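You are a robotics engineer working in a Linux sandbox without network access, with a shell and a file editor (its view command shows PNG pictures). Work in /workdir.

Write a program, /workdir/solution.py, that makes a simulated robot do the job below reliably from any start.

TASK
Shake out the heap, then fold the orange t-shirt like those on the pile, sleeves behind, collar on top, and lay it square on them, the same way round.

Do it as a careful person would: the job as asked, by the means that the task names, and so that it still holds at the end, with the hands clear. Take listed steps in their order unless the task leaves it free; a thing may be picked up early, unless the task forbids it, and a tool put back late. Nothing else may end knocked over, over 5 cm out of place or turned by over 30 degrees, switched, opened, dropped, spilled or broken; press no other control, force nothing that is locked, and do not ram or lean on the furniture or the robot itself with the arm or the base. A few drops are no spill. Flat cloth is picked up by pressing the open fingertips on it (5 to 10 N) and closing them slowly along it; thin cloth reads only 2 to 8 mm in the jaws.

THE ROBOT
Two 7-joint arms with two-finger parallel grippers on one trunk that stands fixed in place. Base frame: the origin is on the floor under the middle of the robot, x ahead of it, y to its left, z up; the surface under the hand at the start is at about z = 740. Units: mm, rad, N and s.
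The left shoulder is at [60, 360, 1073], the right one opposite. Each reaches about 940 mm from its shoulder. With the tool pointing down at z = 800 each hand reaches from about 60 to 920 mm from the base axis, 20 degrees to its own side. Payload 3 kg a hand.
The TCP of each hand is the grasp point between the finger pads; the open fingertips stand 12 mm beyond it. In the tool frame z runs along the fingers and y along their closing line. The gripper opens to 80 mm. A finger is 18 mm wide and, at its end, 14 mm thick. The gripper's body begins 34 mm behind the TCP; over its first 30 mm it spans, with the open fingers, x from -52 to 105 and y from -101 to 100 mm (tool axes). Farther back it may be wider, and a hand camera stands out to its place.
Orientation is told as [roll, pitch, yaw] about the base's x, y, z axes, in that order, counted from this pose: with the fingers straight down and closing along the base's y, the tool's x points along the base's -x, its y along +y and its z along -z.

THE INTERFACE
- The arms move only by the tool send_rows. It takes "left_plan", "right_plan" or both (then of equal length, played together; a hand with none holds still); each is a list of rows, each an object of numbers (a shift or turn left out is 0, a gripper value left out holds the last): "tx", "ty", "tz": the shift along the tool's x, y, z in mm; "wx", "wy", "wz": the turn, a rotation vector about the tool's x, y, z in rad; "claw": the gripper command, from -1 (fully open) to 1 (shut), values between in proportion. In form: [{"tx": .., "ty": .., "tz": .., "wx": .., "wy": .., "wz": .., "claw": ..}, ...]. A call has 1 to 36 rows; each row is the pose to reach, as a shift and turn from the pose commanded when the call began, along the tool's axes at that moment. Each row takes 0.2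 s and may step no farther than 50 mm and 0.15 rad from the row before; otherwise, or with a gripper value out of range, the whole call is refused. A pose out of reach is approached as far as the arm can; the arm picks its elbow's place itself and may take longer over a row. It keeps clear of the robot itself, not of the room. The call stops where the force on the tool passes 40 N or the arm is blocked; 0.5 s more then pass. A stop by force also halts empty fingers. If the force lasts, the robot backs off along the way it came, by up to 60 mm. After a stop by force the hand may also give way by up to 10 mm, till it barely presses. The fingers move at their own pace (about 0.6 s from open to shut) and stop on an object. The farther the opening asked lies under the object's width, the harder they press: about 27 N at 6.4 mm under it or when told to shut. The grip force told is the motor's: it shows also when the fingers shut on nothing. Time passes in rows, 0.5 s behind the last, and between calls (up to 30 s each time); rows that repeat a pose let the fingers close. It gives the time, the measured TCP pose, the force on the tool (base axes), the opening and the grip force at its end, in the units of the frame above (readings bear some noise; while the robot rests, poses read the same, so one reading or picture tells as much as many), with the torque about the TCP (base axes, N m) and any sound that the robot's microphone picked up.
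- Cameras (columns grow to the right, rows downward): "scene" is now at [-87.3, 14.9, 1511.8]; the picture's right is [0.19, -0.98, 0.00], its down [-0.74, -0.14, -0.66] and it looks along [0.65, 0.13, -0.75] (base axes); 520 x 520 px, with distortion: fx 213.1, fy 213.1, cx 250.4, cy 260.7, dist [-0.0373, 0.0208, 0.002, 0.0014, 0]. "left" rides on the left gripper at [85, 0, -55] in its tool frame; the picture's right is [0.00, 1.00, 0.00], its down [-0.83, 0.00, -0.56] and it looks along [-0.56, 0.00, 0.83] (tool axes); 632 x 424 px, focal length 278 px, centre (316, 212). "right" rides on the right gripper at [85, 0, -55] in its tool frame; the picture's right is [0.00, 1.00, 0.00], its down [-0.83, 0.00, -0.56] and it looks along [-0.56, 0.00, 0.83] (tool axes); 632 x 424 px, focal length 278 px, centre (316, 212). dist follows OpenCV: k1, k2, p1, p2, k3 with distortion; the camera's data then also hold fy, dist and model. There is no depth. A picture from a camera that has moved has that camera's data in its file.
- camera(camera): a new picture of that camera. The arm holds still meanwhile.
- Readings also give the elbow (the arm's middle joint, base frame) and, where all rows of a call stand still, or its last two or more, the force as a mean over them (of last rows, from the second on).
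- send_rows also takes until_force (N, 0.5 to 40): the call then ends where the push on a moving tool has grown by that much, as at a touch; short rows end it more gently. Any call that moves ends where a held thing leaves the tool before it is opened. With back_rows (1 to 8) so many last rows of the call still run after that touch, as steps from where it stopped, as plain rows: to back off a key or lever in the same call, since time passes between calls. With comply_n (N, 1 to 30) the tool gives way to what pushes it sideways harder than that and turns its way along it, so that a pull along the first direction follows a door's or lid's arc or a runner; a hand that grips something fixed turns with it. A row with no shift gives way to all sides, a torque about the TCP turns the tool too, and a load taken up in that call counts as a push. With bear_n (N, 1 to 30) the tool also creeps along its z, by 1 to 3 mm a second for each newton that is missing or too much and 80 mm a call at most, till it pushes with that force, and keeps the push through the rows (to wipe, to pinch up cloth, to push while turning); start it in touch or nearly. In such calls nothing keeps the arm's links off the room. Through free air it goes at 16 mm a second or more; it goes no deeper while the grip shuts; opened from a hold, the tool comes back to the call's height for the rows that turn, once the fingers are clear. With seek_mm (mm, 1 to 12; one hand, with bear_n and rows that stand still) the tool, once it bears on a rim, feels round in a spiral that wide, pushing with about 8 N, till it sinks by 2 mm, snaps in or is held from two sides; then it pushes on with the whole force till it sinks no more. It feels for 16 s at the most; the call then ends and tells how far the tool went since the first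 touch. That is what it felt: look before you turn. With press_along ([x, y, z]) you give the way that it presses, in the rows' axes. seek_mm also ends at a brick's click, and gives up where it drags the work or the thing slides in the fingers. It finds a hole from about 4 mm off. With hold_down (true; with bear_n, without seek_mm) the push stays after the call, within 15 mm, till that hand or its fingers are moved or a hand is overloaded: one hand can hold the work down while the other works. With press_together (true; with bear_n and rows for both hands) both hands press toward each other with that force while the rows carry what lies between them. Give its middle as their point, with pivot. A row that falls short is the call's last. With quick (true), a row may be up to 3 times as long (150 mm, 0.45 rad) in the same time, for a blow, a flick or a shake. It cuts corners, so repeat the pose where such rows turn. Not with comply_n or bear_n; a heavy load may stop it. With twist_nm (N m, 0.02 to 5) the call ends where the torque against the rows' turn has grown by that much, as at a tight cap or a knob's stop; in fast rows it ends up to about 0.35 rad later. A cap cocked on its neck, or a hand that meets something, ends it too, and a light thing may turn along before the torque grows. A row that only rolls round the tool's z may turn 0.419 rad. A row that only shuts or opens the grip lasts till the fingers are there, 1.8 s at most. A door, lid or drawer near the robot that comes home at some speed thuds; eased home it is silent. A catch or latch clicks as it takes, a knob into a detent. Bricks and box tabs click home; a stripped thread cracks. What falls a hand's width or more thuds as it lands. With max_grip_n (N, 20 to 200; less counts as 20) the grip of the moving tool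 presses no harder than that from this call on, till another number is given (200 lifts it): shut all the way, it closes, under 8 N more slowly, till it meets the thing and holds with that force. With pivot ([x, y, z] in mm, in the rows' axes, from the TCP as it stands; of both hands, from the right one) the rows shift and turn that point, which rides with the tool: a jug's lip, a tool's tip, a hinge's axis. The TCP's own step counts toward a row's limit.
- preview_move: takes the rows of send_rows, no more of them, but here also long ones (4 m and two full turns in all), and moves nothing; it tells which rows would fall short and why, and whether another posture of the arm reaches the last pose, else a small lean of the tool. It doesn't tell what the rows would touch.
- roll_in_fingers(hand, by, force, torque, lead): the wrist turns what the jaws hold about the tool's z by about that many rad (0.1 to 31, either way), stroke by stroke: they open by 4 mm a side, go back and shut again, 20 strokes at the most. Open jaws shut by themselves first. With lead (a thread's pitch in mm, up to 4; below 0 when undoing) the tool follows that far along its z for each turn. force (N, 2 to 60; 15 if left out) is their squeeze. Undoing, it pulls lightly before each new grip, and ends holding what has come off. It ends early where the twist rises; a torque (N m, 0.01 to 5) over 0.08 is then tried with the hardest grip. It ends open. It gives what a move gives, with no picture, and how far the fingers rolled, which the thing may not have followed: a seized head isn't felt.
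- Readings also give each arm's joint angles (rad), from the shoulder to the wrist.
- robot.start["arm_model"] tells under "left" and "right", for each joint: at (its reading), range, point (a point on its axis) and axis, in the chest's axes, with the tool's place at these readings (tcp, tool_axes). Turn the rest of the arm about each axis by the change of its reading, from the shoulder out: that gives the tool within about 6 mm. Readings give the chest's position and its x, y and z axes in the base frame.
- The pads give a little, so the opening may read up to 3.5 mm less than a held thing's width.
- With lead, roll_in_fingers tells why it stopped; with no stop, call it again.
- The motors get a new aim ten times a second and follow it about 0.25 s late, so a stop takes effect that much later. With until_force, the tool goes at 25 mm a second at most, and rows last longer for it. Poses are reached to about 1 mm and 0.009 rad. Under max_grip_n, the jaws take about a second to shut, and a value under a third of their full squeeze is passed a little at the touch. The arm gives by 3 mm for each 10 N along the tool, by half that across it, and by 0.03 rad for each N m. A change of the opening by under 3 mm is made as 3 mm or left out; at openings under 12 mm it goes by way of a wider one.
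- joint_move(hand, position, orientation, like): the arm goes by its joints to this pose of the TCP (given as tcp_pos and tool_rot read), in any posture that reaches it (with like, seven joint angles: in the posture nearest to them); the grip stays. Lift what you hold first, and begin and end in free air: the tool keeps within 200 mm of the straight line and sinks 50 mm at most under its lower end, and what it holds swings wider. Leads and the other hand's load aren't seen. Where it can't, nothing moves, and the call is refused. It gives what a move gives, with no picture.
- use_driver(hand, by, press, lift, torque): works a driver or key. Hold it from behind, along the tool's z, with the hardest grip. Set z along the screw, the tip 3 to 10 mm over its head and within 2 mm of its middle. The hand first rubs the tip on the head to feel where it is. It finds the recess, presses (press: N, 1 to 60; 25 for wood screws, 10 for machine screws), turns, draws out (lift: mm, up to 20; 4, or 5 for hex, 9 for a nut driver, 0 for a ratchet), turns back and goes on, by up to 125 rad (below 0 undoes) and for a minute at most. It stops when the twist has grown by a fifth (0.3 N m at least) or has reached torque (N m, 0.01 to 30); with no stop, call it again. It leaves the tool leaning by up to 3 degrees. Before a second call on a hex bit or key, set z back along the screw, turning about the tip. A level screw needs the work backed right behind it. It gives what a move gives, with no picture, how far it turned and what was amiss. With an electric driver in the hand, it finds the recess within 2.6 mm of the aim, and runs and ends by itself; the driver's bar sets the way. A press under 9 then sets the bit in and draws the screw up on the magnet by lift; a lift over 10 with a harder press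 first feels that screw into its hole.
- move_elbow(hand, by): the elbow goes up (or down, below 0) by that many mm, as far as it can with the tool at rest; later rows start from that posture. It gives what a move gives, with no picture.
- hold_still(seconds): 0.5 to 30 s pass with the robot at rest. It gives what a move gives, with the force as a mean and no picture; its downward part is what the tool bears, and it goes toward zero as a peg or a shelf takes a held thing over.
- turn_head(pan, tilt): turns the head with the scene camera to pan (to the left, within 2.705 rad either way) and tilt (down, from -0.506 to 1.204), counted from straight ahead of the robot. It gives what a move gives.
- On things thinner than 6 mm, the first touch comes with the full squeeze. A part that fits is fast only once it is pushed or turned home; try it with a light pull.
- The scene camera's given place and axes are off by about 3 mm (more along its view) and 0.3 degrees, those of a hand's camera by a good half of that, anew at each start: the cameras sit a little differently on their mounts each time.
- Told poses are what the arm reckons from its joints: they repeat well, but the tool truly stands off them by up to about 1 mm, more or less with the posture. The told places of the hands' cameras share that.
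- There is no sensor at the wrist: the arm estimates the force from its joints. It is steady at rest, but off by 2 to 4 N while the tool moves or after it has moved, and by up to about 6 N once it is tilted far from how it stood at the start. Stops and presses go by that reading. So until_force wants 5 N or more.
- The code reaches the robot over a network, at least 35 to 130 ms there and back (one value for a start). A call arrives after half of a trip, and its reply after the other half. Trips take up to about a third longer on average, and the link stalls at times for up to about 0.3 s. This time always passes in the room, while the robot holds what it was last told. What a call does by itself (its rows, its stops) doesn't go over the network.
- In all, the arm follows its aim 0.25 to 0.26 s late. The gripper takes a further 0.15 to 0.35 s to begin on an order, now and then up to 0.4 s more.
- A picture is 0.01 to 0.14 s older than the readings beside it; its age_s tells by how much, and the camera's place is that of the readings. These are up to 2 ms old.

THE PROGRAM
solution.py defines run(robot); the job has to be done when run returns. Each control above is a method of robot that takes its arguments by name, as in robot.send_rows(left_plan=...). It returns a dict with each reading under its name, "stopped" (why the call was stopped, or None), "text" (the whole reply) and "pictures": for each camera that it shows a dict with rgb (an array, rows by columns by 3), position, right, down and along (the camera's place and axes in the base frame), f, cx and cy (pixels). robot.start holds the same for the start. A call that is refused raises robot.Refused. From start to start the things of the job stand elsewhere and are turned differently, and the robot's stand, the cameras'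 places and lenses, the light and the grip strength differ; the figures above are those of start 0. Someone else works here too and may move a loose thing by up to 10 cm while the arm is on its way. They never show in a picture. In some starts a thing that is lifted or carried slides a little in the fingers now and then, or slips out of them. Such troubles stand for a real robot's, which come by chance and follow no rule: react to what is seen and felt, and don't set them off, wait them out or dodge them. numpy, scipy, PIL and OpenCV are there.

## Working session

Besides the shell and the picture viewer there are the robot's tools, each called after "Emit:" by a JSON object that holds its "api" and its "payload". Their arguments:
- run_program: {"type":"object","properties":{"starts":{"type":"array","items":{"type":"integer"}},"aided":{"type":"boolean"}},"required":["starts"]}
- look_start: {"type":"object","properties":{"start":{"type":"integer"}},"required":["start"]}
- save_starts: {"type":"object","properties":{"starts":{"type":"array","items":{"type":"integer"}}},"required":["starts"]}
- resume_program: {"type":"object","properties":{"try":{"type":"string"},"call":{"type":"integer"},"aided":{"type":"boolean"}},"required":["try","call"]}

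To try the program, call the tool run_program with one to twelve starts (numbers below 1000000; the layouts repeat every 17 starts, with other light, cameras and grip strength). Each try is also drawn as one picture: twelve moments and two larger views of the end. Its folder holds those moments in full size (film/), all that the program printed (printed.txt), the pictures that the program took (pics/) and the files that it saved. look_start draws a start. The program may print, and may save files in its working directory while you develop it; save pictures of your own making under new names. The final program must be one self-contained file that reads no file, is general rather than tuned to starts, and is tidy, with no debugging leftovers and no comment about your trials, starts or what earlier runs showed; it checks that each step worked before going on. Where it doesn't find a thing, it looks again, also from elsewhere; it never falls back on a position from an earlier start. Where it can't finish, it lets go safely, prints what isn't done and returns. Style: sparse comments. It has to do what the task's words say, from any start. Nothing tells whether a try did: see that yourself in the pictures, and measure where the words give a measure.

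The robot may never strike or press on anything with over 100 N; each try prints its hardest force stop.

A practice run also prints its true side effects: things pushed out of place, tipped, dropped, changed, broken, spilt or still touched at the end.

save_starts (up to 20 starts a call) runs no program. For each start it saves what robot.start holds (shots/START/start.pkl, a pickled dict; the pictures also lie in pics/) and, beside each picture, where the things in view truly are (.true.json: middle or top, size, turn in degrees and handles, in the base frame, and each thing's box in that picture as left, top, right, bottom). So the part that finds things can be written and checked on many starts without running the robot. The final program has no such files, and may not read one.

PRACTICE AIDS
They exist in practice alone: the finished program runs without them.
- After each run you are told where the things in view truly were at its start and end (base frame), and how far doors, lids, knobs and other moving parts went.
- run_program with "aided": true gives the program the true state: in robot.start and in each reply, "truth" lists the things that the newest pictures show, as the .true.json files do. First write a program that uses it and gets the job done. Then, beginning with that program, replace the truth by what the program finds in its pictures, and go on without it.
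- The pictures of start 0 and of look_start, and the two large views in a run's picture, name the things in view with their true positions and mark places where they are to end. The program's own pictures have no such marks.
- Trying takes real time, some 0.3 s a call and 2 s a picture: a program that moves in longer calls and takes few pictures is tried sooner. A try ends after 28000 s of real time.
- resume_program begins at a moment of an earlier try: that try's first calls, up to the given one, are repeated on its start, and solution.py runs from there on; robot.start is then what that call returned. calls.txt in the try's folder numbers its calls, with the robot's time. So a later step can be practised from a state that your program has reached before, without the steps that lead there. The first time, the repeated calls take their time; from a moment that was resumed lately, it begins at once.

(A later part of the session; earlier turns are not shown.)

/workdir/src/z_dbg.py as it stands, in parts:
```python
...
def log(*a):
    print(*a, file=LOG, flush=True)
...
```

```bash
cd /workdir; cat > dev/sum.sh <<'E'
#!/bin/bash
# short view of a log: sum.sh folder [from] [to]
grep -v "camera scene\|newly_cov\|== layout\|every row is in reach" $1/log.txt | awk '/send_rows|move_elbow|joint_move/ { if ($0 !~ /stopped|short|reach/) next } {print}' | sed -e 's/real=[0-9]* //' -e 's/send_rows//' -e 's/np.float64//g' -e 's/; the commanded.*//' -e 's/, /,/g' | cut -c1-${W:-260} | sed -n "${2:-1},${3:-999}p"
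E
chmod +x dev/sum.sh; dev/sum.sh runs/027_start34 37 100
```

```text
== lies_ready False
>> spread_by_hem
== choose {'left': ([762,214],[-1.34,0.0],77),'right': ([822,-44],[1.0,-0.42],32)}
107 camera left own [[846,-26,742],[771,199,745],[522,172,746],[582,-142,753]] neck [444,33,742] open 0.8 top 774.0
== hems [((7.4),([625,215],-4.619),323),((7.8),([817,94],0.224),279)]
== aligned (([612,205],-4.568),'ends',[-330,-1],{1: [168,178,186,196,203,190,188,191,198,196,183,177,170,161,153,140,113,0,0,0],-1: [183,185,186,187,188,188,188,190,191,194,197,198,203,197,144,-39,-70,0,0,0]})
== lies_ready False
>> spread_by_hem
== choose {'left': ([766,206],[-2.78,0.0],85),'right': ([488,180],[0.09,0.0],48)}
127 camera left own [[566,218,742],[757,248,767],[804,-37,748],[454,-82,754]] neck [699,-155,742] open 0.82 top 771.0
== hems [((10.8),([817,72],0.141),327)]
== aligned (([823,94],0.358),'ends',[-405,1],{1: [184,182,179,175,171,169,173,178,189,215,210,201,190,151,86,20,29,29,5,-15],-1: [112,179,185,192,195,197,202,204,190,182,179,182,172,155,140,126,115,99,79,54]})
== lies_ready False
>> spread_by_hem
== choose {'left': ([775,209],[-1.43,0.0],92),'right': ([815,-71],[1.18,-0.3],57)}
145 camera left own [[580,212,742],[783,263,759],[826,-49,756],[439,-70,752]] neck [685,-150,742] open 0.85 top 774.0
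== hems [((13.4),([649,228],-4.415),287)]
== aligned (([657,239],-4.703),'ends',[-392,-2],{1: [130,144,151,153,153,153,155,155,156,156,194,204,214,225,223,211,179,133,69,0],-1: [136,142,146,149,151,155,157,161,162,166,176,186,198,207,209,195,157,125,87,0]})
== lies_ready False
>> spread_by_hem
== choose {'left': ([771,243],[-2.84,0.0],63),'right': ([539,171],[0.3,0.0],45)}
166 camera left own [[548,159,747],[559,4,754],[465,175,748],[689,121,749]] neck [509,-2,743] open 0.33 top 814.0
169 camera left own [[548,159,747],[559,4,754],[465,175,748],[689,121,749]] neck [509,-2,743] open 0.33 top 814.0
== hems []
>> spread_by_tips
   preview {'l': [-0.09,0.0],'r': [2.79,0.15]} left hand would fall short: row 2,3 (row 2: the arm would meet the other arm; short by 12.0 mm and 0.0 rad; another posture of the arm reaches the last pose)
== choose {'left': ([437,152],[-0.09,0.0],89),'right': ([672,132],[2.79,0.0],90)}
178  {'until_force': 5} t=408.4 l:[444,206,1252] y-1.37 p-0.00 w6.4 Fz-0 Ey332 r:[525,-194,1253] y1.51 p0.00 w4.2 Fz-0 Ey-347 stopped in row 10 (right hand): the force on the tool changed by as much as was asked
188 camera left own [[748,-107,753],[706,196,747],[412,174,750],[453,-217,750]] neck [403,27,742] open 0.78 top 780.0
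== hems [((7.2),([725,56],0.124),306)]
== aligned (([735,58],0.154),'ends',[-349,0],{1: [158,158,157,157,157,157,157,157,156,157,159,160,191,194,197,201,196,0,0,0],-1: [155,155,158,159,159,159,158,158,157,157,156,155,192,205,222,228,45,0,0,0]})
== lies_ready False
>> spread_by_hem
== choose {'left': ([687,183],[-1.45,0.0],55),'right': ([719,-77],[1.7,0.0],90)}
PRINT starting over: the shirt would not lie flat
>> let_go
>> shake_out
210 camera left own [[859,-73,742],[795,211,742],[501,174,750],[592,-160,748]] neck [432,0,742] open 0.87 top 774.0
== hems [((4.6),([820,75],0.181),311),((6.5),([824,84],0.219),295),((11.0),([621,210],-4.608),344)]
== aligned (([823,77],0.201),'ends',[-407,0],{1: [160,159,159,158,158,158,158,158,158,158,160,183,187,193,202,200,190,163,120,67],-1: [159,159,159,159,159,158,159,159,159,160,160,180,196,208,192,184,172,133,90,51]})
== lies_ready False
>> spread_by_hem
== choose {'left': ([774,202],[-1.39,0.0],97),'right': ([822,-60],[0.95,-0.42],32)}
228 camera left own [[825,-49,742],[791,206,741],[511,162,750],[604,-151,749]] neck [453,-15,742] open 0.86 top 771.0
== hems [((10.8),([625,205],-4.558),326),((11.2),([818,76],0.205),315)]
== aligned (([621,189],-4.569),'ends',[-364,0],{1: [178,185,192,191,200,210,199,194,193,194,201,189,177,166,155,146,135,93,0,0],-1: [188,191,192,191,192,193,194,196,198,200,202,204,200,193,183,38,-15,-44,0,0]})
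== lies_ready False
>> spread_by_hem
== choose {'left': ([768,205],[-2.99,0.0],100),'right': ([489,162],[0.15,0.0],66)}
248 camera left own [[501,231,743],[748,238,753],[834,-40,757],[458,-85,753]] neck [700,-160,742] open 0.89 top 768.0
== hems [((12.5),([638,245],-4.645),269)]
== aligned (([639,249],-4.566),'ends',[-416,0],{1: [147,151,154,157,158,159,159,158,159,160,161,207,220,233,239,226,202,169,119,75],-1: [141,148,159,160,159,158,158,159,159,160,160,161,165,166,170,174,175,169,138,92]})
== lies_ready False
>> spread_by_hem
== choose {'left': ([752,231],[-2.81,0.0],64),'right': ([527,216],[0.07,0.0],28)}
256   t=588.0 l:[724,233,843] y-2.56 p0.01 w3.2 Fz-0 Ey513 r:[527,170,845] y0.33 p-0.01 w3.5 Fz2 Ey-208 stopped in row 6 (left hand): the arm was blocked (forearm on something outside)
PRINT trying again: stopped in row 6 (left hand): the arm was blocked (forearm on something outside)
>> let_go
258   t=590.7 l:[723,232,852] y-2.56 p0.01 w44.8 Fz1 Ey512 r:[526,172,855] y0.33 p-0.01 w45.1 Fz1 Ey-208 stopped in row 1 (left hand): the arm was blocked
PRINT starting over: stopped in row 1 (left hand): the arm was blocked
>> let_go
261   t=594.2 l:[720,232,940] y-2.53 p0.01 w80.0 Fz-1 Ey513 r:[525,-2,941] y0.32 p-0.01 w80.0 Fz1 Ey-310 stopped in row 7 (left hand): the arm was blocked (forearm on something outside)
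PRINT giving up: stopped in row 7 (left hand): the arm was blocked (forearm on something outside)
>> let_go
```

```bash
cd /workdir; dev/sum.sh runs/027_start37 7 50; echo; echo ------; dev/sum.sh runs/027_start40 7 30
```

```text
== measure_pile (([645,293],-0.359),[187,227,780,-37])
>> shake_out
12 camera left own [[436,67,741],[507,83,741],[573,-14,741],[452,151,741]] neck [600,65,745] open 0.21 top 851.0
14 camera left own [[436,67,741],[507,83,741],[573,-14,741],[452,151,741]] neck [600,65,745] open 0.21 top 851.0
== hems []
>> spread_by_tips
== choose {'left': ([450,147],[-0.9,0.0],26),'right': ([574,-7],[2.25,0.0],111)}
23  {'until_force': 5} t=40.6 l:[476,139,1254] y-1.57 p0.00 w4.6 Fz-2 Ey356 r:[476,-298,1255] y1.57 p0.00 w4.9 Fz1 Ey-383 stopped in row 14 (left hand): the force on the tool changed by as much as was asked
31 camera left own [[662,105,747],[671,-214,743],[399,-285,753],[401,118,760]] neck [518,-68,746] open 0.66 top 777.0
== hems [((5.4),([664,-56],0.025),316)]
== aligned (([673,-51],0.051),'ends',[-285,0],{1: [160,161,162,163,164,163,164,163,164,163,172,193,204,168,-177,0,0,0,0,0],-1: [163,164,161,162,161,160,159,158,159,162,179,198,217,234,221,0,0,0,0,0]})
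== lies_ready False
>> spread_by_hem
== choose {'left': ([639,79],[-1.55,0.0],51),'right': ([645,-193],[1.6,0.0],96)}
48 camera left own [[793,72,744],[789,-249,742],[514,-264,749],[510,85,749]] neck [393,-91,742] open 0.9 top 777.0
== hems [((5.0),([795,-92],-0.019),324)]
== aligned (([804,-91],-0.008),'ends',[-420,0],{1: [164,161,161,161,161,161,161,160,162,162,162,204,206,208,205,187,181,163,133,83],-1: [162,163,161,161,161,161,161,162,162,162,162,180,186,205,203,199,193,175,139,93]})
== lies_ready True
== aligned (([804,-91],-0.008),'ends',[-420,0],{1: [164,161,161,161,161,161,161,160,162,162,162,204,206,208,205,187,181,163,133,83],-1: [162,163,161,161,161,161,161,162,162,162,162,180,186,205,203,199,193,175,139,93]})
>> fold_sides
== aligned (([803,-91],-0.007),'ends',[-420,0],{1: [163,161,161,161,161,161,160,160,162,162,162,204,206,207,205,187,181,163,133,83],-1: [163,163,161,161,161,161,162,162,162,162,162,180,194,205,203,199,191,175,139,93]})
== choose {'left': ([778,65],[-0.01,-0.15],29),'right': ([475,82],[-0.01,-0.3],61)}
62 camera left own [[801,-54,760],[799,-248,742],[514,-265,748],[508,-40,756]] neck [395,-88,742] open 0.67 top 783.0
== aligned (([808,-99],-0.027),'ends',[-421,0],{1: [42,47,53,62,70,77,81,84,85,87,87,86,87,87,88,90,91,93,94,86],-1: [162,163,161,160,161,161,162,162,163,161,162,176,187,199,200,196,189,173,146,100]})
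PRINT starting over: a side did not fold straight
>> let_go
>> shake_out
69 camera left own [[801,-54,760],[799,-248,742],[514,-265,748],[508,-40,756]] neck [395,-88,742] open 0.67 top 783.0
== hems []
>> spread_by_tips
== choose {'left': ([413,-42],[-0.49,0.0],147),'right': ([779,-238],[1.59,0.0],10)}
78  {'until_force': 5} t=155.7 l:[478,160,1252] y-1.57 p-0.00 w2.3 Fz-1 Ey316 r:[475,-320,1252] y1.27 p0.00 w5.2 Fz0 Ey-357 stopped in row 5 (left hand): the force on the tool changed by as much as was asked
88 camera left own [[686,-175,749],[418,-310,742],[599,-80,748],[508,131,744]] neck [435,111,742] open 0.52 top 789.0
== hems [((6.6),([551,-246],-1.075),302)]
== aligned (([550,-251],-1.466),'ends',[-389,0],{1: [63,119,143,139,133,125,117,109,99,89,77,67,57,45,52,51,41,29,17,0],-1: [133,125,121,115,111,107,105,102,98,98,99,100,101,102,103,104,105,107,107,0]})
== lies_ready False
>> spread_by_hem
PRINT trying again: the shirt cannot be reached where it lies
>> let_go
95 camera left own [[686,-175,749],[418,-310,742],[599,-80,748],[508,131,744]] neck [435,111,742] open 0.52 top 789.0
== hems [((6.6),([551,-246],-1.075),302)]
== aligned (([551,-251],-1.458),'ends',[-389,0],{1: [66,125,143,139,133,125,117,108,98,88,78,68,56,46,54,53,41,31,20,0],-1: [134,128,122,115,111,107,104,102,98,98,98,99,100,100,102,102,103,105,105,0]})
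== lies_ready False
>> spread_by_hem

------
== measure_pile (([664,431],-0.013),[186,227,783,-36])
>> shake_out
12 camera left own [[611,147,741],[684,152,741],[735,47,741],[639,227,741]] neck [773,122,745] open 0.2 top 851.0
14 camera left own [[611,147,741],[684,152,741],[735,47,741],[639,227,741]] neck [773,122,745] open 0.2 top 851.0
== hems []
>> spread_by_tips
== choose {'left': ([636,226],[-1.03,0.0],40),'right': ([739,55],[1.85,-0.15],125)}
23  {'until_force': 5} t=42.6 l:[601,225,1254] y-1.57 p0.00 w6.1 Fz0 Ey340 r:[600,-223,1254] y1.30 p0.01 w0.0 Fz-1 Ey-339 stopped in row 14 (right hand): the force on the tool changed by as much as was asked
PRINT trying again: no cloth in the right hand
>> let_go
>> trail
25   t=48.1 l:[756,-1,1242] y-1.57 p-0.14 w6.1 Fz-2 Ey227 r:[440,-339,1080] y0.01 p-0.00 w0.0 Fz0 Ey-377  left hand out of reach,approached as far as the arm can: row 9 (row 9: the arm is stretched; short by 39.0 mm and 0.07 rad)
30 camera left own [[748,26,744],[814,-19,742],[733,-40,741],[772,12,816]] neck [783,-93,744] open 0.17 top 864.0
32 camera left own [[748,26,744],[814,-19,742],[733,-40,741],[772,12,816]] neck [783,-93,744] open 0.17 top 864.0
== hems []
>> spread_by_tips
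PRINT trying again: no two tips of the shirt are in reach
>> let_go
38 camera left own [[748,26,744],[814,-19,742],[733,-40,741],[772,12,816]] neck [783,-93,744] open 0.17 top 864.0
== hems []
>> spread_by_tips
PRINT trying again: the shirt cannot be reached where it lies
>> let_go
44 camera left own [[748,26,744],[814,-19,742],[733,-40,741],[772,12,816]] neck [783,-93,744] open 0.17 top 864.0
```

```bash
cd /workdir; ls runs/027_start37/pics | head -50 | tr '\n' ' '; echo; ls runs/027_start34/pics | tr '\n' ' '; cat dev/tv.py
```

```text
000_left.json 000_left.png 000_right.json 000_right.png 000_scene.json 000_scene.png 002_left.json 002_left.png 004_left.json 004_left.png 007_left.json 007_left.png 009_left.json 009_left.png 011_left.json 011_left.png 014_left.json 014_left.png 016_left.json 016_left.png 017_scene.json 017_scene.png 021_scene.json 021_scene.png 039_left.json 039_left.png 040_scene.json 040_scene.png 043_scene.json 043_scene.png 061_left.json 061_left.png 062_scene.json 062_scene.png 065_scene.json 065_scene.png 079_left.json 079_left.png 080_scene.json 080_scene.png 087_left.json 087_left.png 088_scene.json 088_scene.png 091_scene.json 091_scene.png 110_left.json 110_left.png 111_scene.json 111_scene.png 
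000_left.json 000_left.png 000_right.json 000_right.png 000_scene.json 000_scene.png 002_left.json 002_left.png 005_left.json 005_left.png 007_left.json 007_left.png 009_left.json 009_left.png 012_left.json 012_left.png 014_left.json 014_left.png 016_left.json 016_left.png 017_scene.json 017_scene.png 020_scene.json 020_scene.png 037_left.json 037_left.png 038_scene.json 038_scene.png 042_scene.json 042_scene.png 065_left.json 065_left.png 066_scene.json 066_scene.png 069_scene.json 069_scene.png 090_left.json 090_left.png 091_scene.json 091_scene.png 094_scene.json 094_scene.png 114_left.json 114_left.png 115_scene.json 115_scene.png 118_scene.json 118_scene.png 134_left.json 134_left.png 135_scene.json 135_scene.png 138_scene.json 138_scene.png 157_left.json 157_left.png 158_scene.json 158_scene.png 161_scene.json 161_scene.png 178_left.json 178_left.png 179_scene.json 179_scene.png 182_scene.json 182_scene.png 202_left.json 202_left.png 205_left.json 205_left.png 206_scene.json 206_scene.png 210_scene.json 210_scene.png 227_left.json 227_left.png 228_scene.json 228_scene.png 231_scene.json 231_scene.png 251_left.json 251_left.png 252_scene.json 252_scene.png 255_scene.json 255_scene.png 271_left.json 271_left.png 272_scene.json 272_scene.png 275_scene.json 275_scene.png 293_left.json 293_left.png 294_scene.json 294_scene.png 297_scene.json 297_scene.png import sys, json, numpy as np, cv2
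sys.path.insert(0,'/workdir/dev')
from base import project
def load(f):
    p=json.load(open(f[:-4]+'.json'))
    p={k:(np.array(v,float) if isinstance(v,list) else v) for k,v in p.items()}
    p['rgb']=cv2.imread(f)[:,:,::-1].copy(); return p
def top(f,z=743,x0=300,x1=1000,y0=-300,y1=500,s=1.0,grid=True):
    p=load(f)
    X,Y=np.meshgrid(np.arange(x1,x0,-1/s),np.arange(y1,y0,-1/s),indexing='ij')
    uv=project(p,np.stack([X,Y,np.full_like(X,z)],-1)).astype(np.float32)
    im=cv2.remap(p['rgb'],uv[...,0],uv[...,1],cv2.INTER_CUBIC)
    im=np.ascontiguousarray(np.clip(im*(140/np.percentile(p['rgb'],75)),0,255).astype(np.uint8))
    if grid:
        for x in range(int(np.ceil(x0/100))*100,int(x1),100):
            for y in range(int(np.ceil(y0/100))*100,int(y1),100):
                cv2.drawMarker(im,(int((y1-y)*s),int((x1-x)*s)),(255,255,0),cv2.MARKER_CROSS,5)
            cv2.putText(im,str(x),(2,int((x1-x)*s)),0,0.35,(255,255,0))
        for y in range(int(np.ceil(y0/100))*100,int(y1),100): cv2.putText(im,str(y),(int((y1-y)*s),im.shape[0]-3),0,0.35,(255,255,0))
    cv2.putText(im,'/'.join(f.split('/')[-3:]).replace('pics/',''),(30,12),0,0.4,(255,255,255))
    return im
def sheet(ims,cols,out):
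    h=max(i.shape[0] for i in ims); w=max(i.shape[1] for i in ims)
    W=np.zeros((((len(ims)+cols-1)//cols)*h,cols*w,3),np.uint8)
    for k,i in enumerate(ims): W[(k//cols)*h:(k//cols)*h+i.shape[0],(k%cols)*w:(k%cols)*w+i.shape[1]]=i
    cv2.imwrite(out,W[:,:,::-1])
if __name__=='__main__':
    out,cols,s,box=sys.argv[1],int(sys.argv[2]),float(sys.argv[3]),[float(v) for v in sys.argv[4].split(',')]
    sheet([top(f,box[4] if len(box)>4 else 743,*box[:4],s=s) for f in sys.argv[5:]],cols,out)
```

```bash
cd /workdir; R=runs/027_start34/pics; S=runs/027_start37/pics; python3 dev/tv.py v/a.png 4 0.65 300,900,-300,300 $S/039_left.png $S/061_left.png $S/079_left.png $R/090_left.png $R/114_left.png $R/134_left.png $R/157_left.png $R/227_left.png $R/251_left.png $R/271_left.png $R/293_left.png $R/065_left.png
```

```text
(no output)
```

View /workdir/v/a.png

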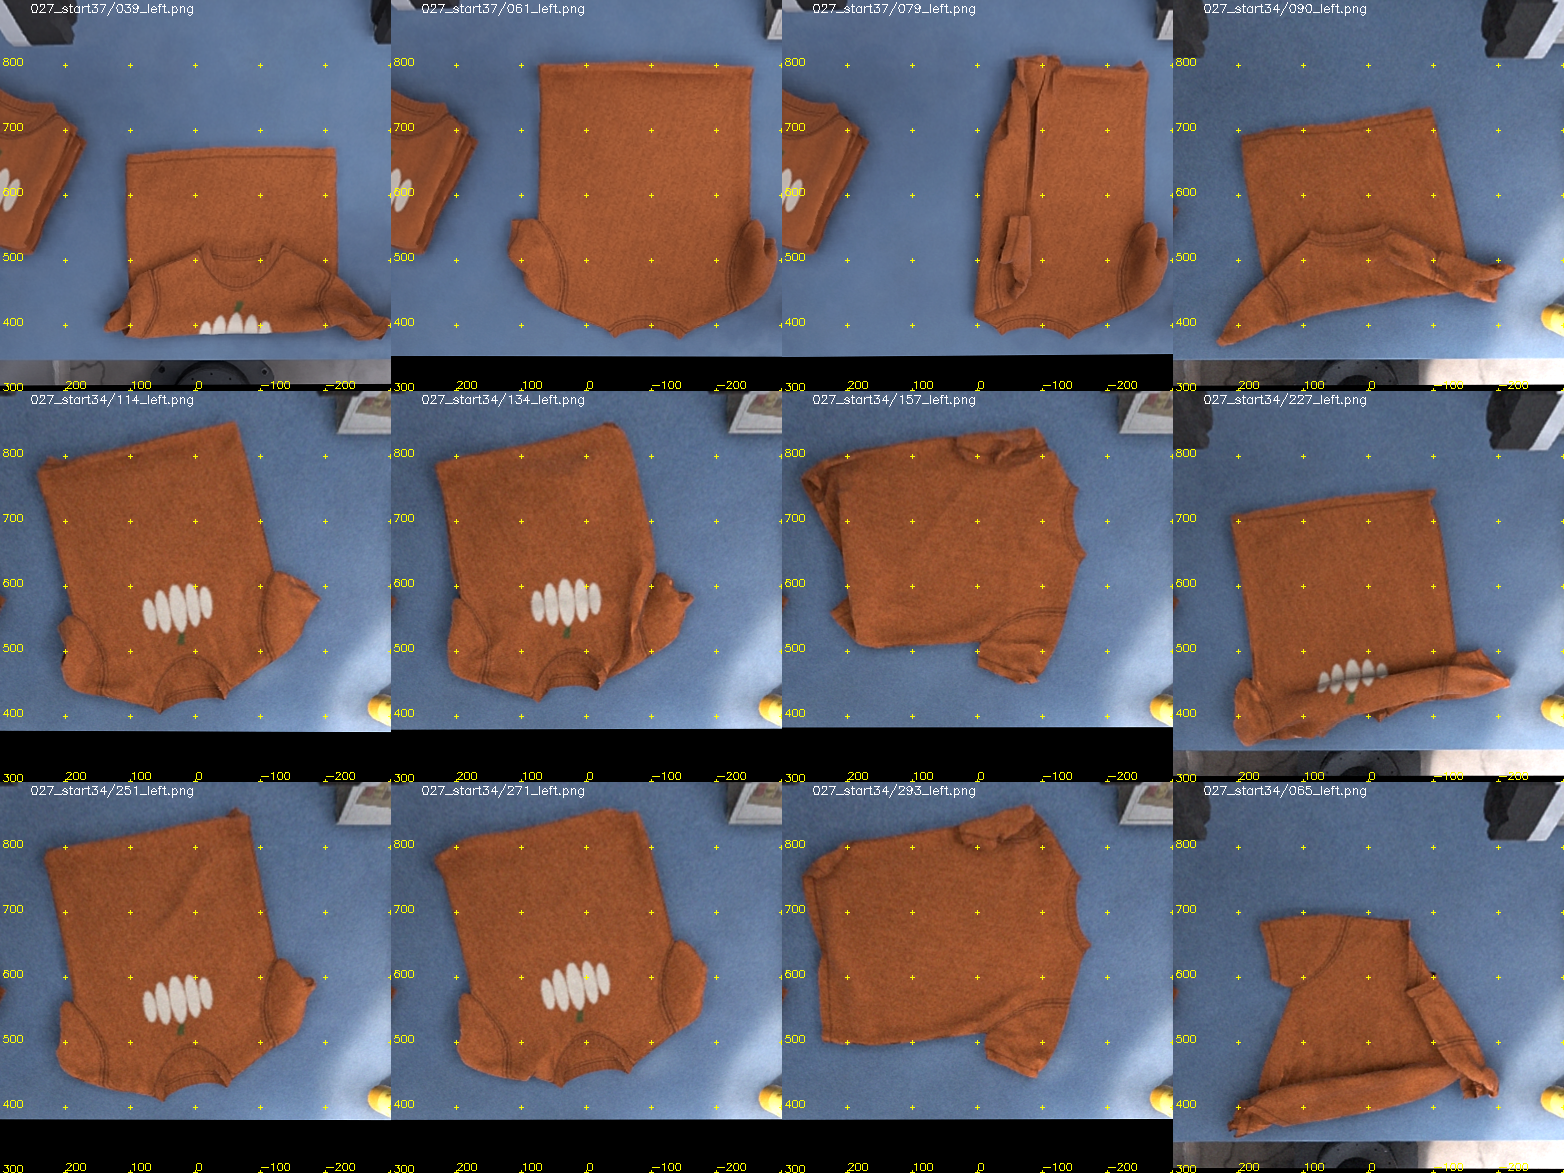

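```bash
cd /workdir; for s in 34 35 37 40; do grep -o "t=[0-9.]* real=[0-9]*" runs/027_start$s/log.txt | tail -1; done; grep -v "camera scene" runs/027_start37/log.txt | sed -n '/>> fold_sides/,/straight/p' | cut -c1-200; S=runs/027_start37/pics; python3 dev/tv.py v/a.png 2 1.4 360,860,-300,160 $S/061_left.png $S/079_left.png; ls runs/027_start37/film
```

```text
t=597.9 real=2827
t=106.9 real=502
t=524.0 real=1292
t=309.1 real=882
>> fold_sides
== aligned (([803, -91], -0.007), 'ends', [-420, 0], {1: [163, 161, 161, 161, 161, 161, 160, 160, 162, 162, 162, 204, 206, 207, 205, 187, 181, 163, 133, 83], -1: [163, 163, 161, 161, 161, 161, 162, 16
   preview {'l': [-0.01, -0.15], 'r': [-0.01, -0.3]} every row is in reach
== choose {'left': ([778, 65], [-0.01, -0.15], 29), 'right': ([475, 82], [-0.01, -0.3], 61)}
50 send_rows  t=98.6 real=571 l:[778, 64, 850] y-0.01 p-0.15 w32.5 Fz0 Ey277 r:[474, 79, 848] y-0.00 p-0.30 w32.2 Fz1 Ey-249 
== newly_covered 0
52 send_rows  t=100.6 real=573 l:[778, 65, 790] y-0.01 p-0.15 w32.5 Fz-1 Ey272 r:[475, 83, 790] y-0.01 p-0.30 w32.2 Fz0 Ey-227 
53 send_rows {'until_force': 9.0} t=103.1 real=583 l:[777, 66, 759] y-0.01 p-0.14 w32.5 Fz0 Ey269 r:[474, 82, 760] y-0.01 p-0.30 w32.2 Fz1 Ey-217 
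54 send_rows {'bear_n': 7.0} t=104.3 real=589 l:[779, 66, 756] y-0.01 p-0.15 w32.5 Fz6 Ey269 r:[476, 83, 756] y-0.01 p-0.30 w32.2 Fz9 Ey-215 
55 send_rows {'bear_n': 7.0} t=106.2 real=605 l:[780, 51, 756] y-0.00 p-0.15 w3.5 Fz7 Ey261 r:[476, 69, 756] y-0.00 p-0.30 w5.2 Fz8 Ey-220 
56 send_rows  t=108.0 real=619 l:[776, -35, 764] y-0.01 p-0.20 w2.3 Fz4 Ey218 r:[473, -48, 767] y-0.01 p-0.30 w5.5 Fz1 Ey-265 
57 send_rows  t=113.6 real=657 l:[775, -35, 763] y-0.01 p-0.20 w26.4 Fz3 Ey218 r:[473, -48, 767] y-0.01 p-0.30 w26.4 Fz1 Ey-265 
58 send_rows  t=114.9 real=668 l:[775, -65, 848] y-0.01 p-0.20 w26.4 Fz-1 Ey206 r:[473, -78, 850] y-0.01 p-0.30 w26.4 Fz2 Ey-303 
59 send_rows  t=119.9 real=677 l:[480, 298, 1061] y-0.00 p-0.00 w80.0 Fz-0 Ey339 r:[441, -342, 1079] y0.00 p-0.00 w79.8 Fz0 Ey-372 
60 send_rows  t=123.1 real=680 l:[586, -39, 1184] y0.01 p0.25 w80.0 Fz-2 Ey248 r:[440, -339, 1081] y0.00 p-0.00 w79.8 Fz1 Ey-372 
61 move_elbow {'hand': 'left', 'by': 200} t=124.0 real=681 l:[586, -39, 1184] y0.01 p0.25 w80.0 Fz-2 Ey248 r:[440, -339, 1081] y0.00 p-0.00 w79.8 Fz1 Ey-372 
62 camera left own [[801, -54, 760], [799, -248, 742], [514, -265, 748], [508, -40, 756]] neck [395, -88, 742] open 0.67 top 783.0
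== aligned (([808, -99], -0.027), 'ends', [-421, 0], {1: [42, 47, 53, 62, 70, 77, 81, 84, 85, 87, 87, 86, 87, 87, 88, 90, 91, 93, 94, 86], -1: [162, 163, 161, 160, 161, 161, 162, 162, 163, 161, 162, 1
PRINT starting over: a side did not fold straight
00_0s.png
01_49s.png
02_94s.png
03_138s.png
04_210s.png
05_283s.png
06_333s.png
07_380s.png
08_411s.png
09_450s.png
10_484s.png
11_524s.png
```

View /workdir/v/a.png

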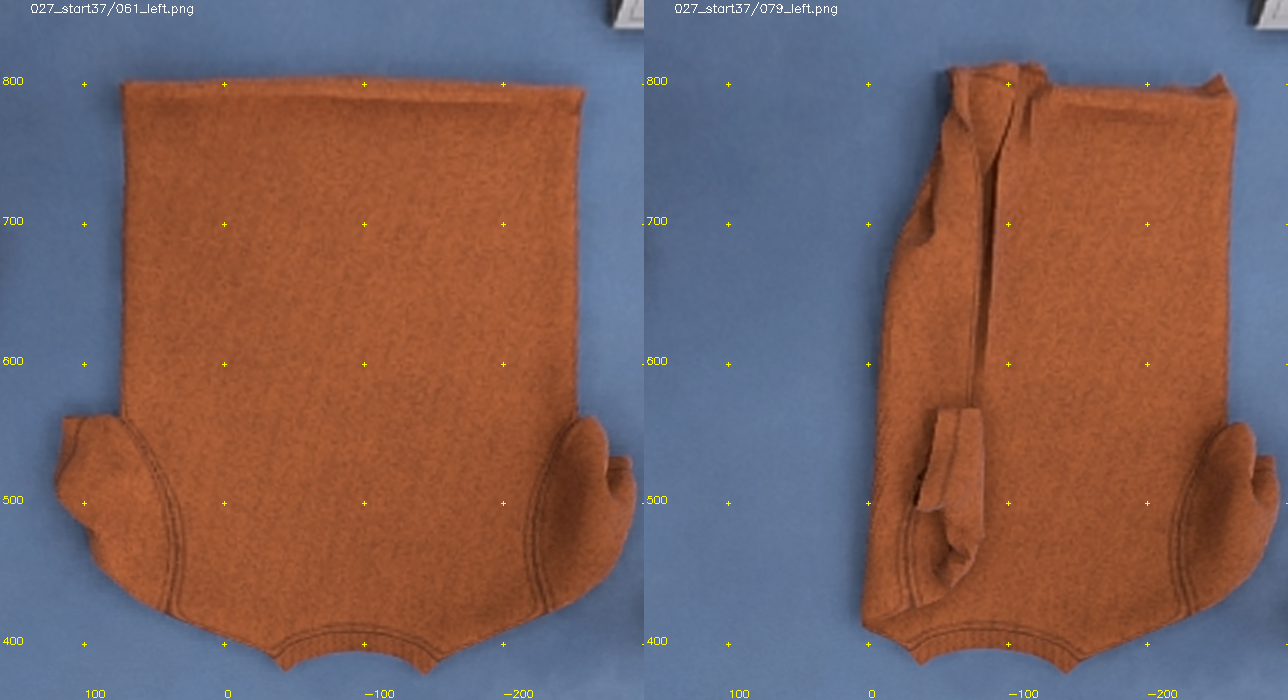

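```bash
cd /workdir; ls -t runs | head -40 | tr '\n' ' '; echo; grep -l "fold" dev/e*.py; cat dev/e9.py | head -120
```

```text
027_start34 027_start37 027_start40 027_start35 024_start29 024_start30 024_start32 024_start33 024_start31 023_start17 023_start28 023_start27 023_start26 023_start19 023_start23 023_start24 023_start22 023_start20 023_start25 023_start18 023_start21 022_start15 021_start0 020_start0 019_start0 018_start0 017_start0 016_start0 015_start0 014_start0 013_start0 012_start0 011_start0 010_start0 009_start0 008_start0 007_start0 006_start0 005_start0 004_start3 
dev/e15.py
dev/e5.py
dev/e7.py
dev/e8.py

def run(robot):
    a = Arms(robot); rep(a,'start')
    ch={h:Chain(robot.start,h) for h in HANDS}
    RL = orient(-math.pi/2)
    jm(a,ch,'right',P(450,-330,950),orient(1.3,-0.9)); rep(a,'jm')
    jm(a,ch,'left',P(576,27,900),RL); rep(a,'jm')
    pinch2(a,{'left':((554,27),(1,0),40,RL)},force=11,z0=760,hover=820); see(a,'right')
    a.go({'left':[(P(545,27,820),)]}); see(a,'right')
    a.go({'left':[(P(500,27,900),),(P(470,27,1020),)]}); rep(a,'up'); see(a,'right'); see(a,'scene')
    d=np.array([0.92,-0.39]); c=np.array([546,414]); R=orient(-math.pi/2-0.4)
    a.go({'left':[(Z(c+d*125,1020),R)]}); rep(a,'over')
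    jm(a,ch,'right',P(450,0,950),orient(1.3,-0.8)); rep(a,'jm'); see(a,'right')
    a.go({'left':[(Z(c+d*110,990),R),(Z(c+d*50,935),)]},step=30); see(a,'right')
    a.go({'left':[(Z(c-d*30,860),)]},step=30); see(a,'right')
    a.go({'left':[(Z(c-d*85,808),)]},step=30); rep(a,'laid'); see(a,'right')
    a.go({'left':[(None,None,claw(36))]}); rep(a,'open')
    a.go({'left':[(Z(c-d*85,900),),(P(500,380,1000),orient(0,0.3))]}); see(a,'right')
    topview(a,590,400,z=1000,pitch=0.6); rep(a,'end')
```

```bash
cd /workdir; cat dev/e7.py; echo ----; cat dev/e15.py | head -90; grep -n "def pinch2" -A22 dev/*.py | head -50
```

```text
def run(robot):
    a = Arms(robot)
    RF=orient(0,-0.15); RN=orient(0,-0.35)
    far,near,sg='left','right',-1
    pf,qf,pn,qn=(785,155),(785,92),(478,178),(478,72)
    a.go({far:[(P(700,-sg*250,1000),RF),(Z(pf,880),RF)],near:[(P(450,sg*150,950),RN),(Z(pn,880),RN)]}); rep(a,'pre')
    pinch2(a,{far:(pf,(0,1),30,RF),near:(pn,(0,1),34,RN)})
    see(a,far); see(a,near)
    a.go({far:arc(pf,qf,25,766),near:arc(pn,qn,48,771)}); rep(a,'fold')
    a.go({h:[(None,None,claw(26))] for h in HANDS}); rep(a,'open')
    a.go({h:[(a.pos(h)+P(0,sg*35,2),),(a.pos(h)+P(0,sg*38,80),)] for h in HANDS})
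    a.go({'left':[(P(520,250,950),orient(0))],'right':[(P(520,-250,950),orient(0))]}); rep(a,'apart')
    a.go({'right':[(P(450,-380,1050),orient(0))]})
    topview(a,610,60,pitch=0.5)
    RL, RR = orient(-math.pi/2), orient(math.pi/2)
    a.go({'left':[(P(750,150,950),RL)],'right':[(P(720,-100,950),RR)]})
    pl,pr=(785,100),(788,-46)
    pinch2(a,{'left':(pl,(1,0),32,RL),'right':(pr,(1,0),32,RR)})
    see(a,'left'); see(a,'right')
    a.go({'left':arc(pl,(412,100),150,772,10),'right':arc(pr,(412,-46),150,772,10)}); rep(a,'fold')
    a.go({h:[(None,None,claw(26))] for h in HANDS}); rep(a,'open')
    a.go({h:[(a.pos(h)+P(-35,0,2),),(a.pos(h)+P(-38,0,80),)] for h in HANDS})
    a.go({'left':[(P(520,250,950),orient(0))],'right':[(P(450,-380,1000),orient(0))]}); rep(a,'apart')
    topview(a,560,40,z=980,pitch=0.6)
----

def run(robot):
    a = Arms(robot)
    def pv(name,W):
        r=robot.preview_move(**{h+'_plan':a.rows(h,[(p,r,None) for p,r in w]) for h,w in W.items()}); print(name,r['text'][:400],flush=True)
    def home():
        a.go({h:[(a.pos(h)+P(0,0,60),)] for h in HANDS})
        a.go({'left':[(P(520,300,1000),orient(0))],'right':[(P(520,-300,1000),orient(0))]}); rep(a,'home'); elbows(a)
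    home()
    for xh,yc,tf in ((865,0,-0.42),(800,40,-0.15),(700,100,0)):
      for far,near,s in (('right','left',-1),('left','right',1)):
        RF=orient(0,tf); 
        pf,qf,pn,qn=(xh-27,yc+s*144),(xh-27,yc+s*48),(xh-330,yc+s*185),(xh-330,yc+s*5)
        a.go({far:[(Z(pf,900),RF)],near:[(P(xh-330,yc-s*100,900),orient(0,-0.35))]}); rep(a,'pre')
        for tn,yw in ((-0.35,0),(0,0),(-0.2,0)):
            RN=orient(yw,tn)
            pv(f'{xh} {far} {tn}',{far:[(Z(pf,860),RF),(Z(pf,755),RF),(Z((np.array(pf)+qf)/2,795),RF),(Z(qf,766),RF)],near:[(Z(pn,860),RN),(Z(pn,755),RN),(Z((np.array(pn)+qn)/2,835),RN),(Z(qn,770),RN)]})
        a.go({far:[(Z(pf,875),RF)],near:[(Z(pn,875),orient(0,-0.35))]}); rep(a,'over'); see(a,'scene')
        a.go({far:[(Z(qf,875),)],near:[(Z(qn,875),)]}); rep(a,'folded')
        a.go({near:[(P(xh-330,yc-s*150,920),)]})
        home()
    for xh,yc in ((865,0),(865,-50)):
      for yw,t in ((90,-0.3),(60,-0.42),(70,-0.42)):
        RL,RR=orient(-math.radians(yw),t),orient(math.radians(yw),t)
        pv(f'half {xh} {yc} {yw}',{h:[(P(650,yc+s*150,950),R),(P(xh-22,yc+s*68,820),R),(P(xh-22,yc+s*68,757),R),(P(xh-200,yc+s*68,910),R),(P(xh-380,yc+s*68,775),R)] for h,s,R in (('left',1,RL),('right',-1,RR))})
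dev/dbg.py:32:def pinch2(a, spec, force=7, z0=761, hover=810, n=6):
dev/dbg.py-33-    # spec: hand -> (inner finger's point, outward unit vector, width, R)
dev/dbg.py-34-    c={h:np.array(p,float)+np.array(u,float)*w/2 for h,(p,u,w,R) in spec.items()}
dev/dbg.py-35-    a.go({h:[(Z(c[h],hover),s[3],claw(s[2])),(Z(c[h],z0),)] for h,s in spec.items()})
dev/dbg.py-36-    a.play({h:[(a.pos(h),a.rot(h),claw(s[2]))]*3 for h,s in spec.items()},bear_n=force); rep(a,'bear')
dev/dbg.py-37-    a.play({h:[(a.pos(h)-Z(np.array(u,float)*(w/2-1)*s,0),a.rot(h),claw(w*(1-s))) for s in np.linspace(0,1,n+1)[1:]] for h,(p,u,w,R) in spec.items()},bear_n=force); rep(a,'shut')
dev/dbg.py-38-
dev/dbg.py-39-def elbows(a):
dev/dbg.py-40-    for h in HANDS:
dev/dbg.py-41-        r=a.note(a.robot.move_elbow(hand=h,by=200))
dev/dbg.py-42-    rep(a,'elbows')
dev/dbg.py-43-def jm(a,ch,h,p,R,sw=0.0):
dev/dbg.py-44-    q,e=ch[h].solve(np.array(p,float),R,sw)
dev/dbg.py-45-    try:
dev/dbg.py-46-        r=a.note(a.robot.joint_move(hand=h,position=[float(v) for v in p],orientation=euler(R),like=[float(v) for v in q]))
dev/dbg.py-47-    except a.robot.Refused as ex:
dev/dbg.py-48-        print('refused',ex); return
dev/dbg.py-49-    print('   jm want',np.round(q,2),round(e,1),'got',r[h+'_joint angles'],r['stopped'])
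```

```bash
cd /workdir; for s in 34 40; do grep -v "camera scene" runs/027_start$s/log.txt | grep -B9 -m1 "blocked" | cut -c1-180; echo; done; grep -v "camera scene" runs/027_start34/log.txt | sed -n '/^107 /,/^127 /p' | cut -c1-170; sed -n '/class Chain/,/^def /p' dev/base.py dev/dbg.py
```

```text
   preview {'l': [-2.81, 0.0], 'r': [0.07, 0.0]} every row is in reach
== choose {'left': ([752, 231], [-2.81, 0.0], 64), 'right': ([527, 216], [0.07, 0.0], 28)}
== layout (([821, 75], 0.2), 'edge', 346.0, 'wall', 588.0)
250 send_rows  t=578.2 real=2722 l:[752, 230, 870] y-2.81 p0.00 w34.9 Fz0 Ey493 r:[530, 213, 868] y0.06 p0.00 w34.6 Fz1 Ey-179 
== newly_covered 0
252 send_rows  t=580.4 real=2725 l:[751, 232, 790] y-2.80 p-0.00 w34.9 Fz-1 Ey490 r:[527, 215, 789] y0.07 p-0.00 w34.6 Fz2 Ey-166 
253 send_rows {'until_force': 9.0} t=582.2 real=2740 l:[752, 231, 760] y-2.81 p-0.00 w34.9 Fz0 Ey483 r:[527, 216, 760] y0.07 p0.01 w34.6 Fz3 Ey-160 
254 send_rows {'bear_n': 7.0} t=583.5 real=2751 l:[752, 230, 755] y-2.81 p0.00 w34.9 Fz6 Ey482 r:[527, 216, 757] y0.07 p0.01 w34.6 Fz3 Ey-160 
255 send_rows {'bear_n': 7.0} t=586.3 real=2778 l:[752, 230, 755] y-2.81 p0.00 w3.2 Fz6 Ey481 r:[527, 216, 754] y0.07 p0.00 w3.5 Fz7 Ey-159 
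256 send_rows  t=588.0 real=2797 l:[724, 233, 843] y-2.56 p0.01 w3.2 Fz-0 Ey513 r:[527, 170, 845] y0.33 p-0.01 w3.5 Fz2 Ey-208 stopped in row 6 (left hand): the arm was blocked (fo

187 send_rows {'until_force': 5} t=287.7 real=821 l:[600, 178, 1254] y-1.57 p0.00 w4.0 Fz-1 Ey463 r:[601, -206, 1254] y1.87 p0.00 w0.0 Fz0 Ey-334 stopped in row 13 (right hand): th
PRINT trying again: no cloth in the right hand
>> let_go
>> trail
== layout (([856, -15], 0.0), 'edge', 496.0, 'wall', 590.0)
188 send_rows  t=291.3 real=840 l:[601, 178, 1253] y-1.57 p0.00 w4.0 Fz-1 Ey463 r:[439, -340, 1080] y-0.00 p-0.00 w0.0 Fz1 Ey-390 
189 send_rows  t=293.7 real=852 l:[741, -14, 1244] y-1.57 p-0.13 w4.0 Fz0 Ey221 r:[440, -340, 1080] y0.00 p-0.00 w0.0 Fz1 Ey-390  left hand out of reach, approached as far as the a
190 send_rows  t=295.0 real=864 l:[741, -15, 1245] y-1.58 p-0.13 w44.6 Fz0 Ey222 r:[440, -340, 1080] y0.00 p-0.00 w44.6 Fz1 Ey-390 
191 send_rows  t=296.6 real=871 l:[741, -16, 1245] y-1.57 p-0.17 w44.6 Fz0 Ey282 r:[440, -341, 1080] y0.00 p-0.00 w44.6 Fz-1 Ey-390 
192 send_rows  t=300.6 real=875 l:[552, 206, 1112] y-0.46 p-0.06 w79.6 Fz-1 Ey490 r:[440, -340, 1080] y0.00 p-0.00 w79.6 Fz1 Ey-389 stopped in row 12 (left hand): the arm was block

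107 camera left own [[846, -26, 742], [771, 199, 745], [522, 172, 746], [582, -142, 753]] neck [444, 33, 742] open 0.8 top 774.0
== hems [(np.float64(7.4), ([625, 215], -4.619), 323), (np.float64(7.8), ([817, 94], 0.224), 279)]
== aligned (([612, 205], -4.568), 'ends', [-330, -1], {1: [168, 178, 186, 196, 203, 190, 188, 191, 198, 196, 183, 177, 170, 161, 153, 140, 113, 0, 0, 0], -1: [183, 185, 1
== lies_ready False
>> spread_by_hem
== layout (([821, 75], 0.2), 'edge', 346.0, 'wall', 588.0)
   preview {'l': [-2.78, 0.0], 'r': [0.09, 0.0]} every row is in reach
== choose {'left': ([766, 206], [-2.78, 0.0], 85), 'right': ([488, 180], [0.09, 0.0], 48)}
== layout (([821, 75], 0.2), 'edge', 346.0, 'wall', 588.0)
109 send_rows  t=249.5 real=1476 l:[767, 204, 870] y-2.79 p0.00 w34.6 Fz-0 Ey388 r:[487, 180, 871] y0.09 p0.00 w34.6 Fz0 Ey-201 
== newly_covered 0
111 send_rows  t=251.0 real=1478 l:[766, 206, 790] y-2.78 p0.00 w34.6 Fz0 Ey383 r:[488, 181, 790] y0.09 p0.00 w34.6 Fz1 Ey-181 
112 send_rows {'until_force': 9.0} t=252.8 real=1484 l:[766, 206, 760] y-2.78 p0.00 w34.6 Fz0 Ey380 r:[488, 179, 760] y0.09 p-0.00 w34.6 Fz3 Ey-173 
113 send_rows {'bear_n': 7.0} t=254.1 real=1491 l:[767, 206, 756] y-2.77 p-0.00 w34.6 Fz7 Ey381 r:[488, 180, 756] y0.09 p-0.00 w34.6 Fz3 Ey-173 
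114 send_rows {'bear_n': 7.0} t=261.1 real=1547 l:[767, 205, 756] y-2.78 p0.00 w5.4 Fz6 Ey380 r:[488, 180, 755] y0.09 p0.00 w5.1 Fz7 Ey-173 
115 send_rows  t=266.6 real=1584 l:[456, 143, 1251] y-1.10 p0.00 w3.2 Fz-1 Ey288 r:[510, -128, 1252] y1.77 p0.00 w4.5 Fz0 Ey-303 
116 send_rows {'quick': True} t=269.2 real=1600 l:[454, 145, 1255] y-1.11 p0.00 w3.2 Fz-1 Ey288 r:[510, -133, 1256] y1.77 p0.00 w4.5 Fz0 Ey-298 
117 send_rows  t=271.4 real=1609 l:[323, 117, 1210] y-1.11 p0.00 w3.2 Fz-1 Ey284 r:[379, -159, 1210] y1.77 p0.00 w4.5 Fz0 Ey-270 
118 send_rows  t=275.7 real=1635 l:[776, 212, 765] y-1.10 p0.00 w3.2 Fz0 Ey374 r:[830, -67, 763] y1.77 p-0.04 w4.8 Fz1 Ey-289 
119 send_rows  t=276.9 real=1641 l:[776, 212, 765] y-1.10 p0.00 w40.3 Fz0 Ey374 r:[830, -67, 764] y1.77 p-0.04 w39.7 Fz2 Ey-289 
120 send_rows  t=278.9 real=1650 l:[775, 212, 850] y-1.10 p0.00 w40.3 Fz-0 Ey382 r:[830, -67, 849] y1.77 p-0.04 w39.7 Fz1 Ey-300 
121 send_rows  t=283.3 real=1654 l:[479, 300, 1060] y0.00 p0.00 w80.0 Fz-1 Ey274 r:[439, -338, 1080] y-0.00 p-0.00 w79.7 Fz0 Ey-277 
122 move_elbow {'hand': 'left', 'by': 200} t=284.4 real=1655 l:[480, 300, 1060] y-0.00 p0.00 w80.0 Fz-0 Ey299 r:[439, -338, 1080] y0.00 p-0.00 w79.7 Fz0 Ey-277 
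123 move_elbow {'hand': 'right', 'by': 200} t=285.5 real=1656 l:[480, 300, 1060] y-0.00 p0.00 w80.0 Fz-0 Ey299 r:[439, -339, 1080] y0.00 p-0.00 w79.7 Fz0 Ey-306 
124 send_rows  t=288.4 real=1658 l:[614, 35, 1186] y0.00 p0.25 w80.0 Fz0 Ey298 r:[440, -340, 1080] y0.00 p-0.00 w79.7 Fz-0 Ey-306 
125 move_elbow {'hand': 'left', 'by': 200} t=289.8 real=1659 l:[614, 34, 1186] y0.00 p0.25 w80.0 Fz-1 Ey288 r:[439, -340, 1080] y0.00 p-0.00 w79.7 Fz-0 Ey-306 
126 move_elbow {'hand': 'right', 'by': 200} t=290.7 real=1660 l:[614, 34, 1186] y0.00 p0.25 w80.0 Fz-1 Ey288 r:[439, -340, 1080] y0.00 p-0.00 w79.7 Fz-0 Ey-306 
127 camera left own [[566, 218, 742], [757, 248, 767], [804, -37, 748], [454, -82, 754]] neck [699, -155, 742] open 0.82 top 771.0
class Chain:
    """Kinematics of one arm, from the robot's own model."""

    def __init__(self, start, h):
        m = start["arm_model"][h]
        chest, axes = np.array(start["chest position"]), np.array(start["chest axes"])
        self.at, self.range = np.array(m["at"]), np.array(m["range"])
        self.point = np.array(m["point"]) @ axes + chest
        self.axis = np.array(m["axis"]) @ axes
        self.axis /= np.linalg.norm(self.axis, axis=1)[:, None]
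        self.tcp = np.array(m["tcp"]) @ axes + chest
        self.tool = Rot.from_matrix((np.array(m["tool_axes"]) @ axes).T).as_matrix()
        self.shoulder = self.point[0]

    def forward(self, q):
        r, t, points = np.eye(3), np.zeros(3), []
        for turn, p in zip(Rot.from_rotvec(self.axis * (q - self.at)[:, None]).as_matrix(), self.point):
            points.append(r @ p + t)
            r, t = r @ turn, t + r @ (p - turn @ p)
        return r @ self.tcp + t, r @ self.tool, points

    def solve(self, pos, rot, swivel=0.0):
        def error(q):
            p, r, _ = self.forward(q)
            return np.r_[p - pos, 300 * Rot.from_matrix(r @ rot.T).as_rotvec(), 3 * (q[2] - swivel)]
        low, high = self.range[:, 0] + 0.05, self.range[:, 1] - 0.05
        fit = optimize.least_squares(error, np.clip(self.at, low, high), bounds=(low, high), max_nfev=60)
        return fit.x, float(np.linalg.norm(fit.fun[:6]))


def euler(rot):
```

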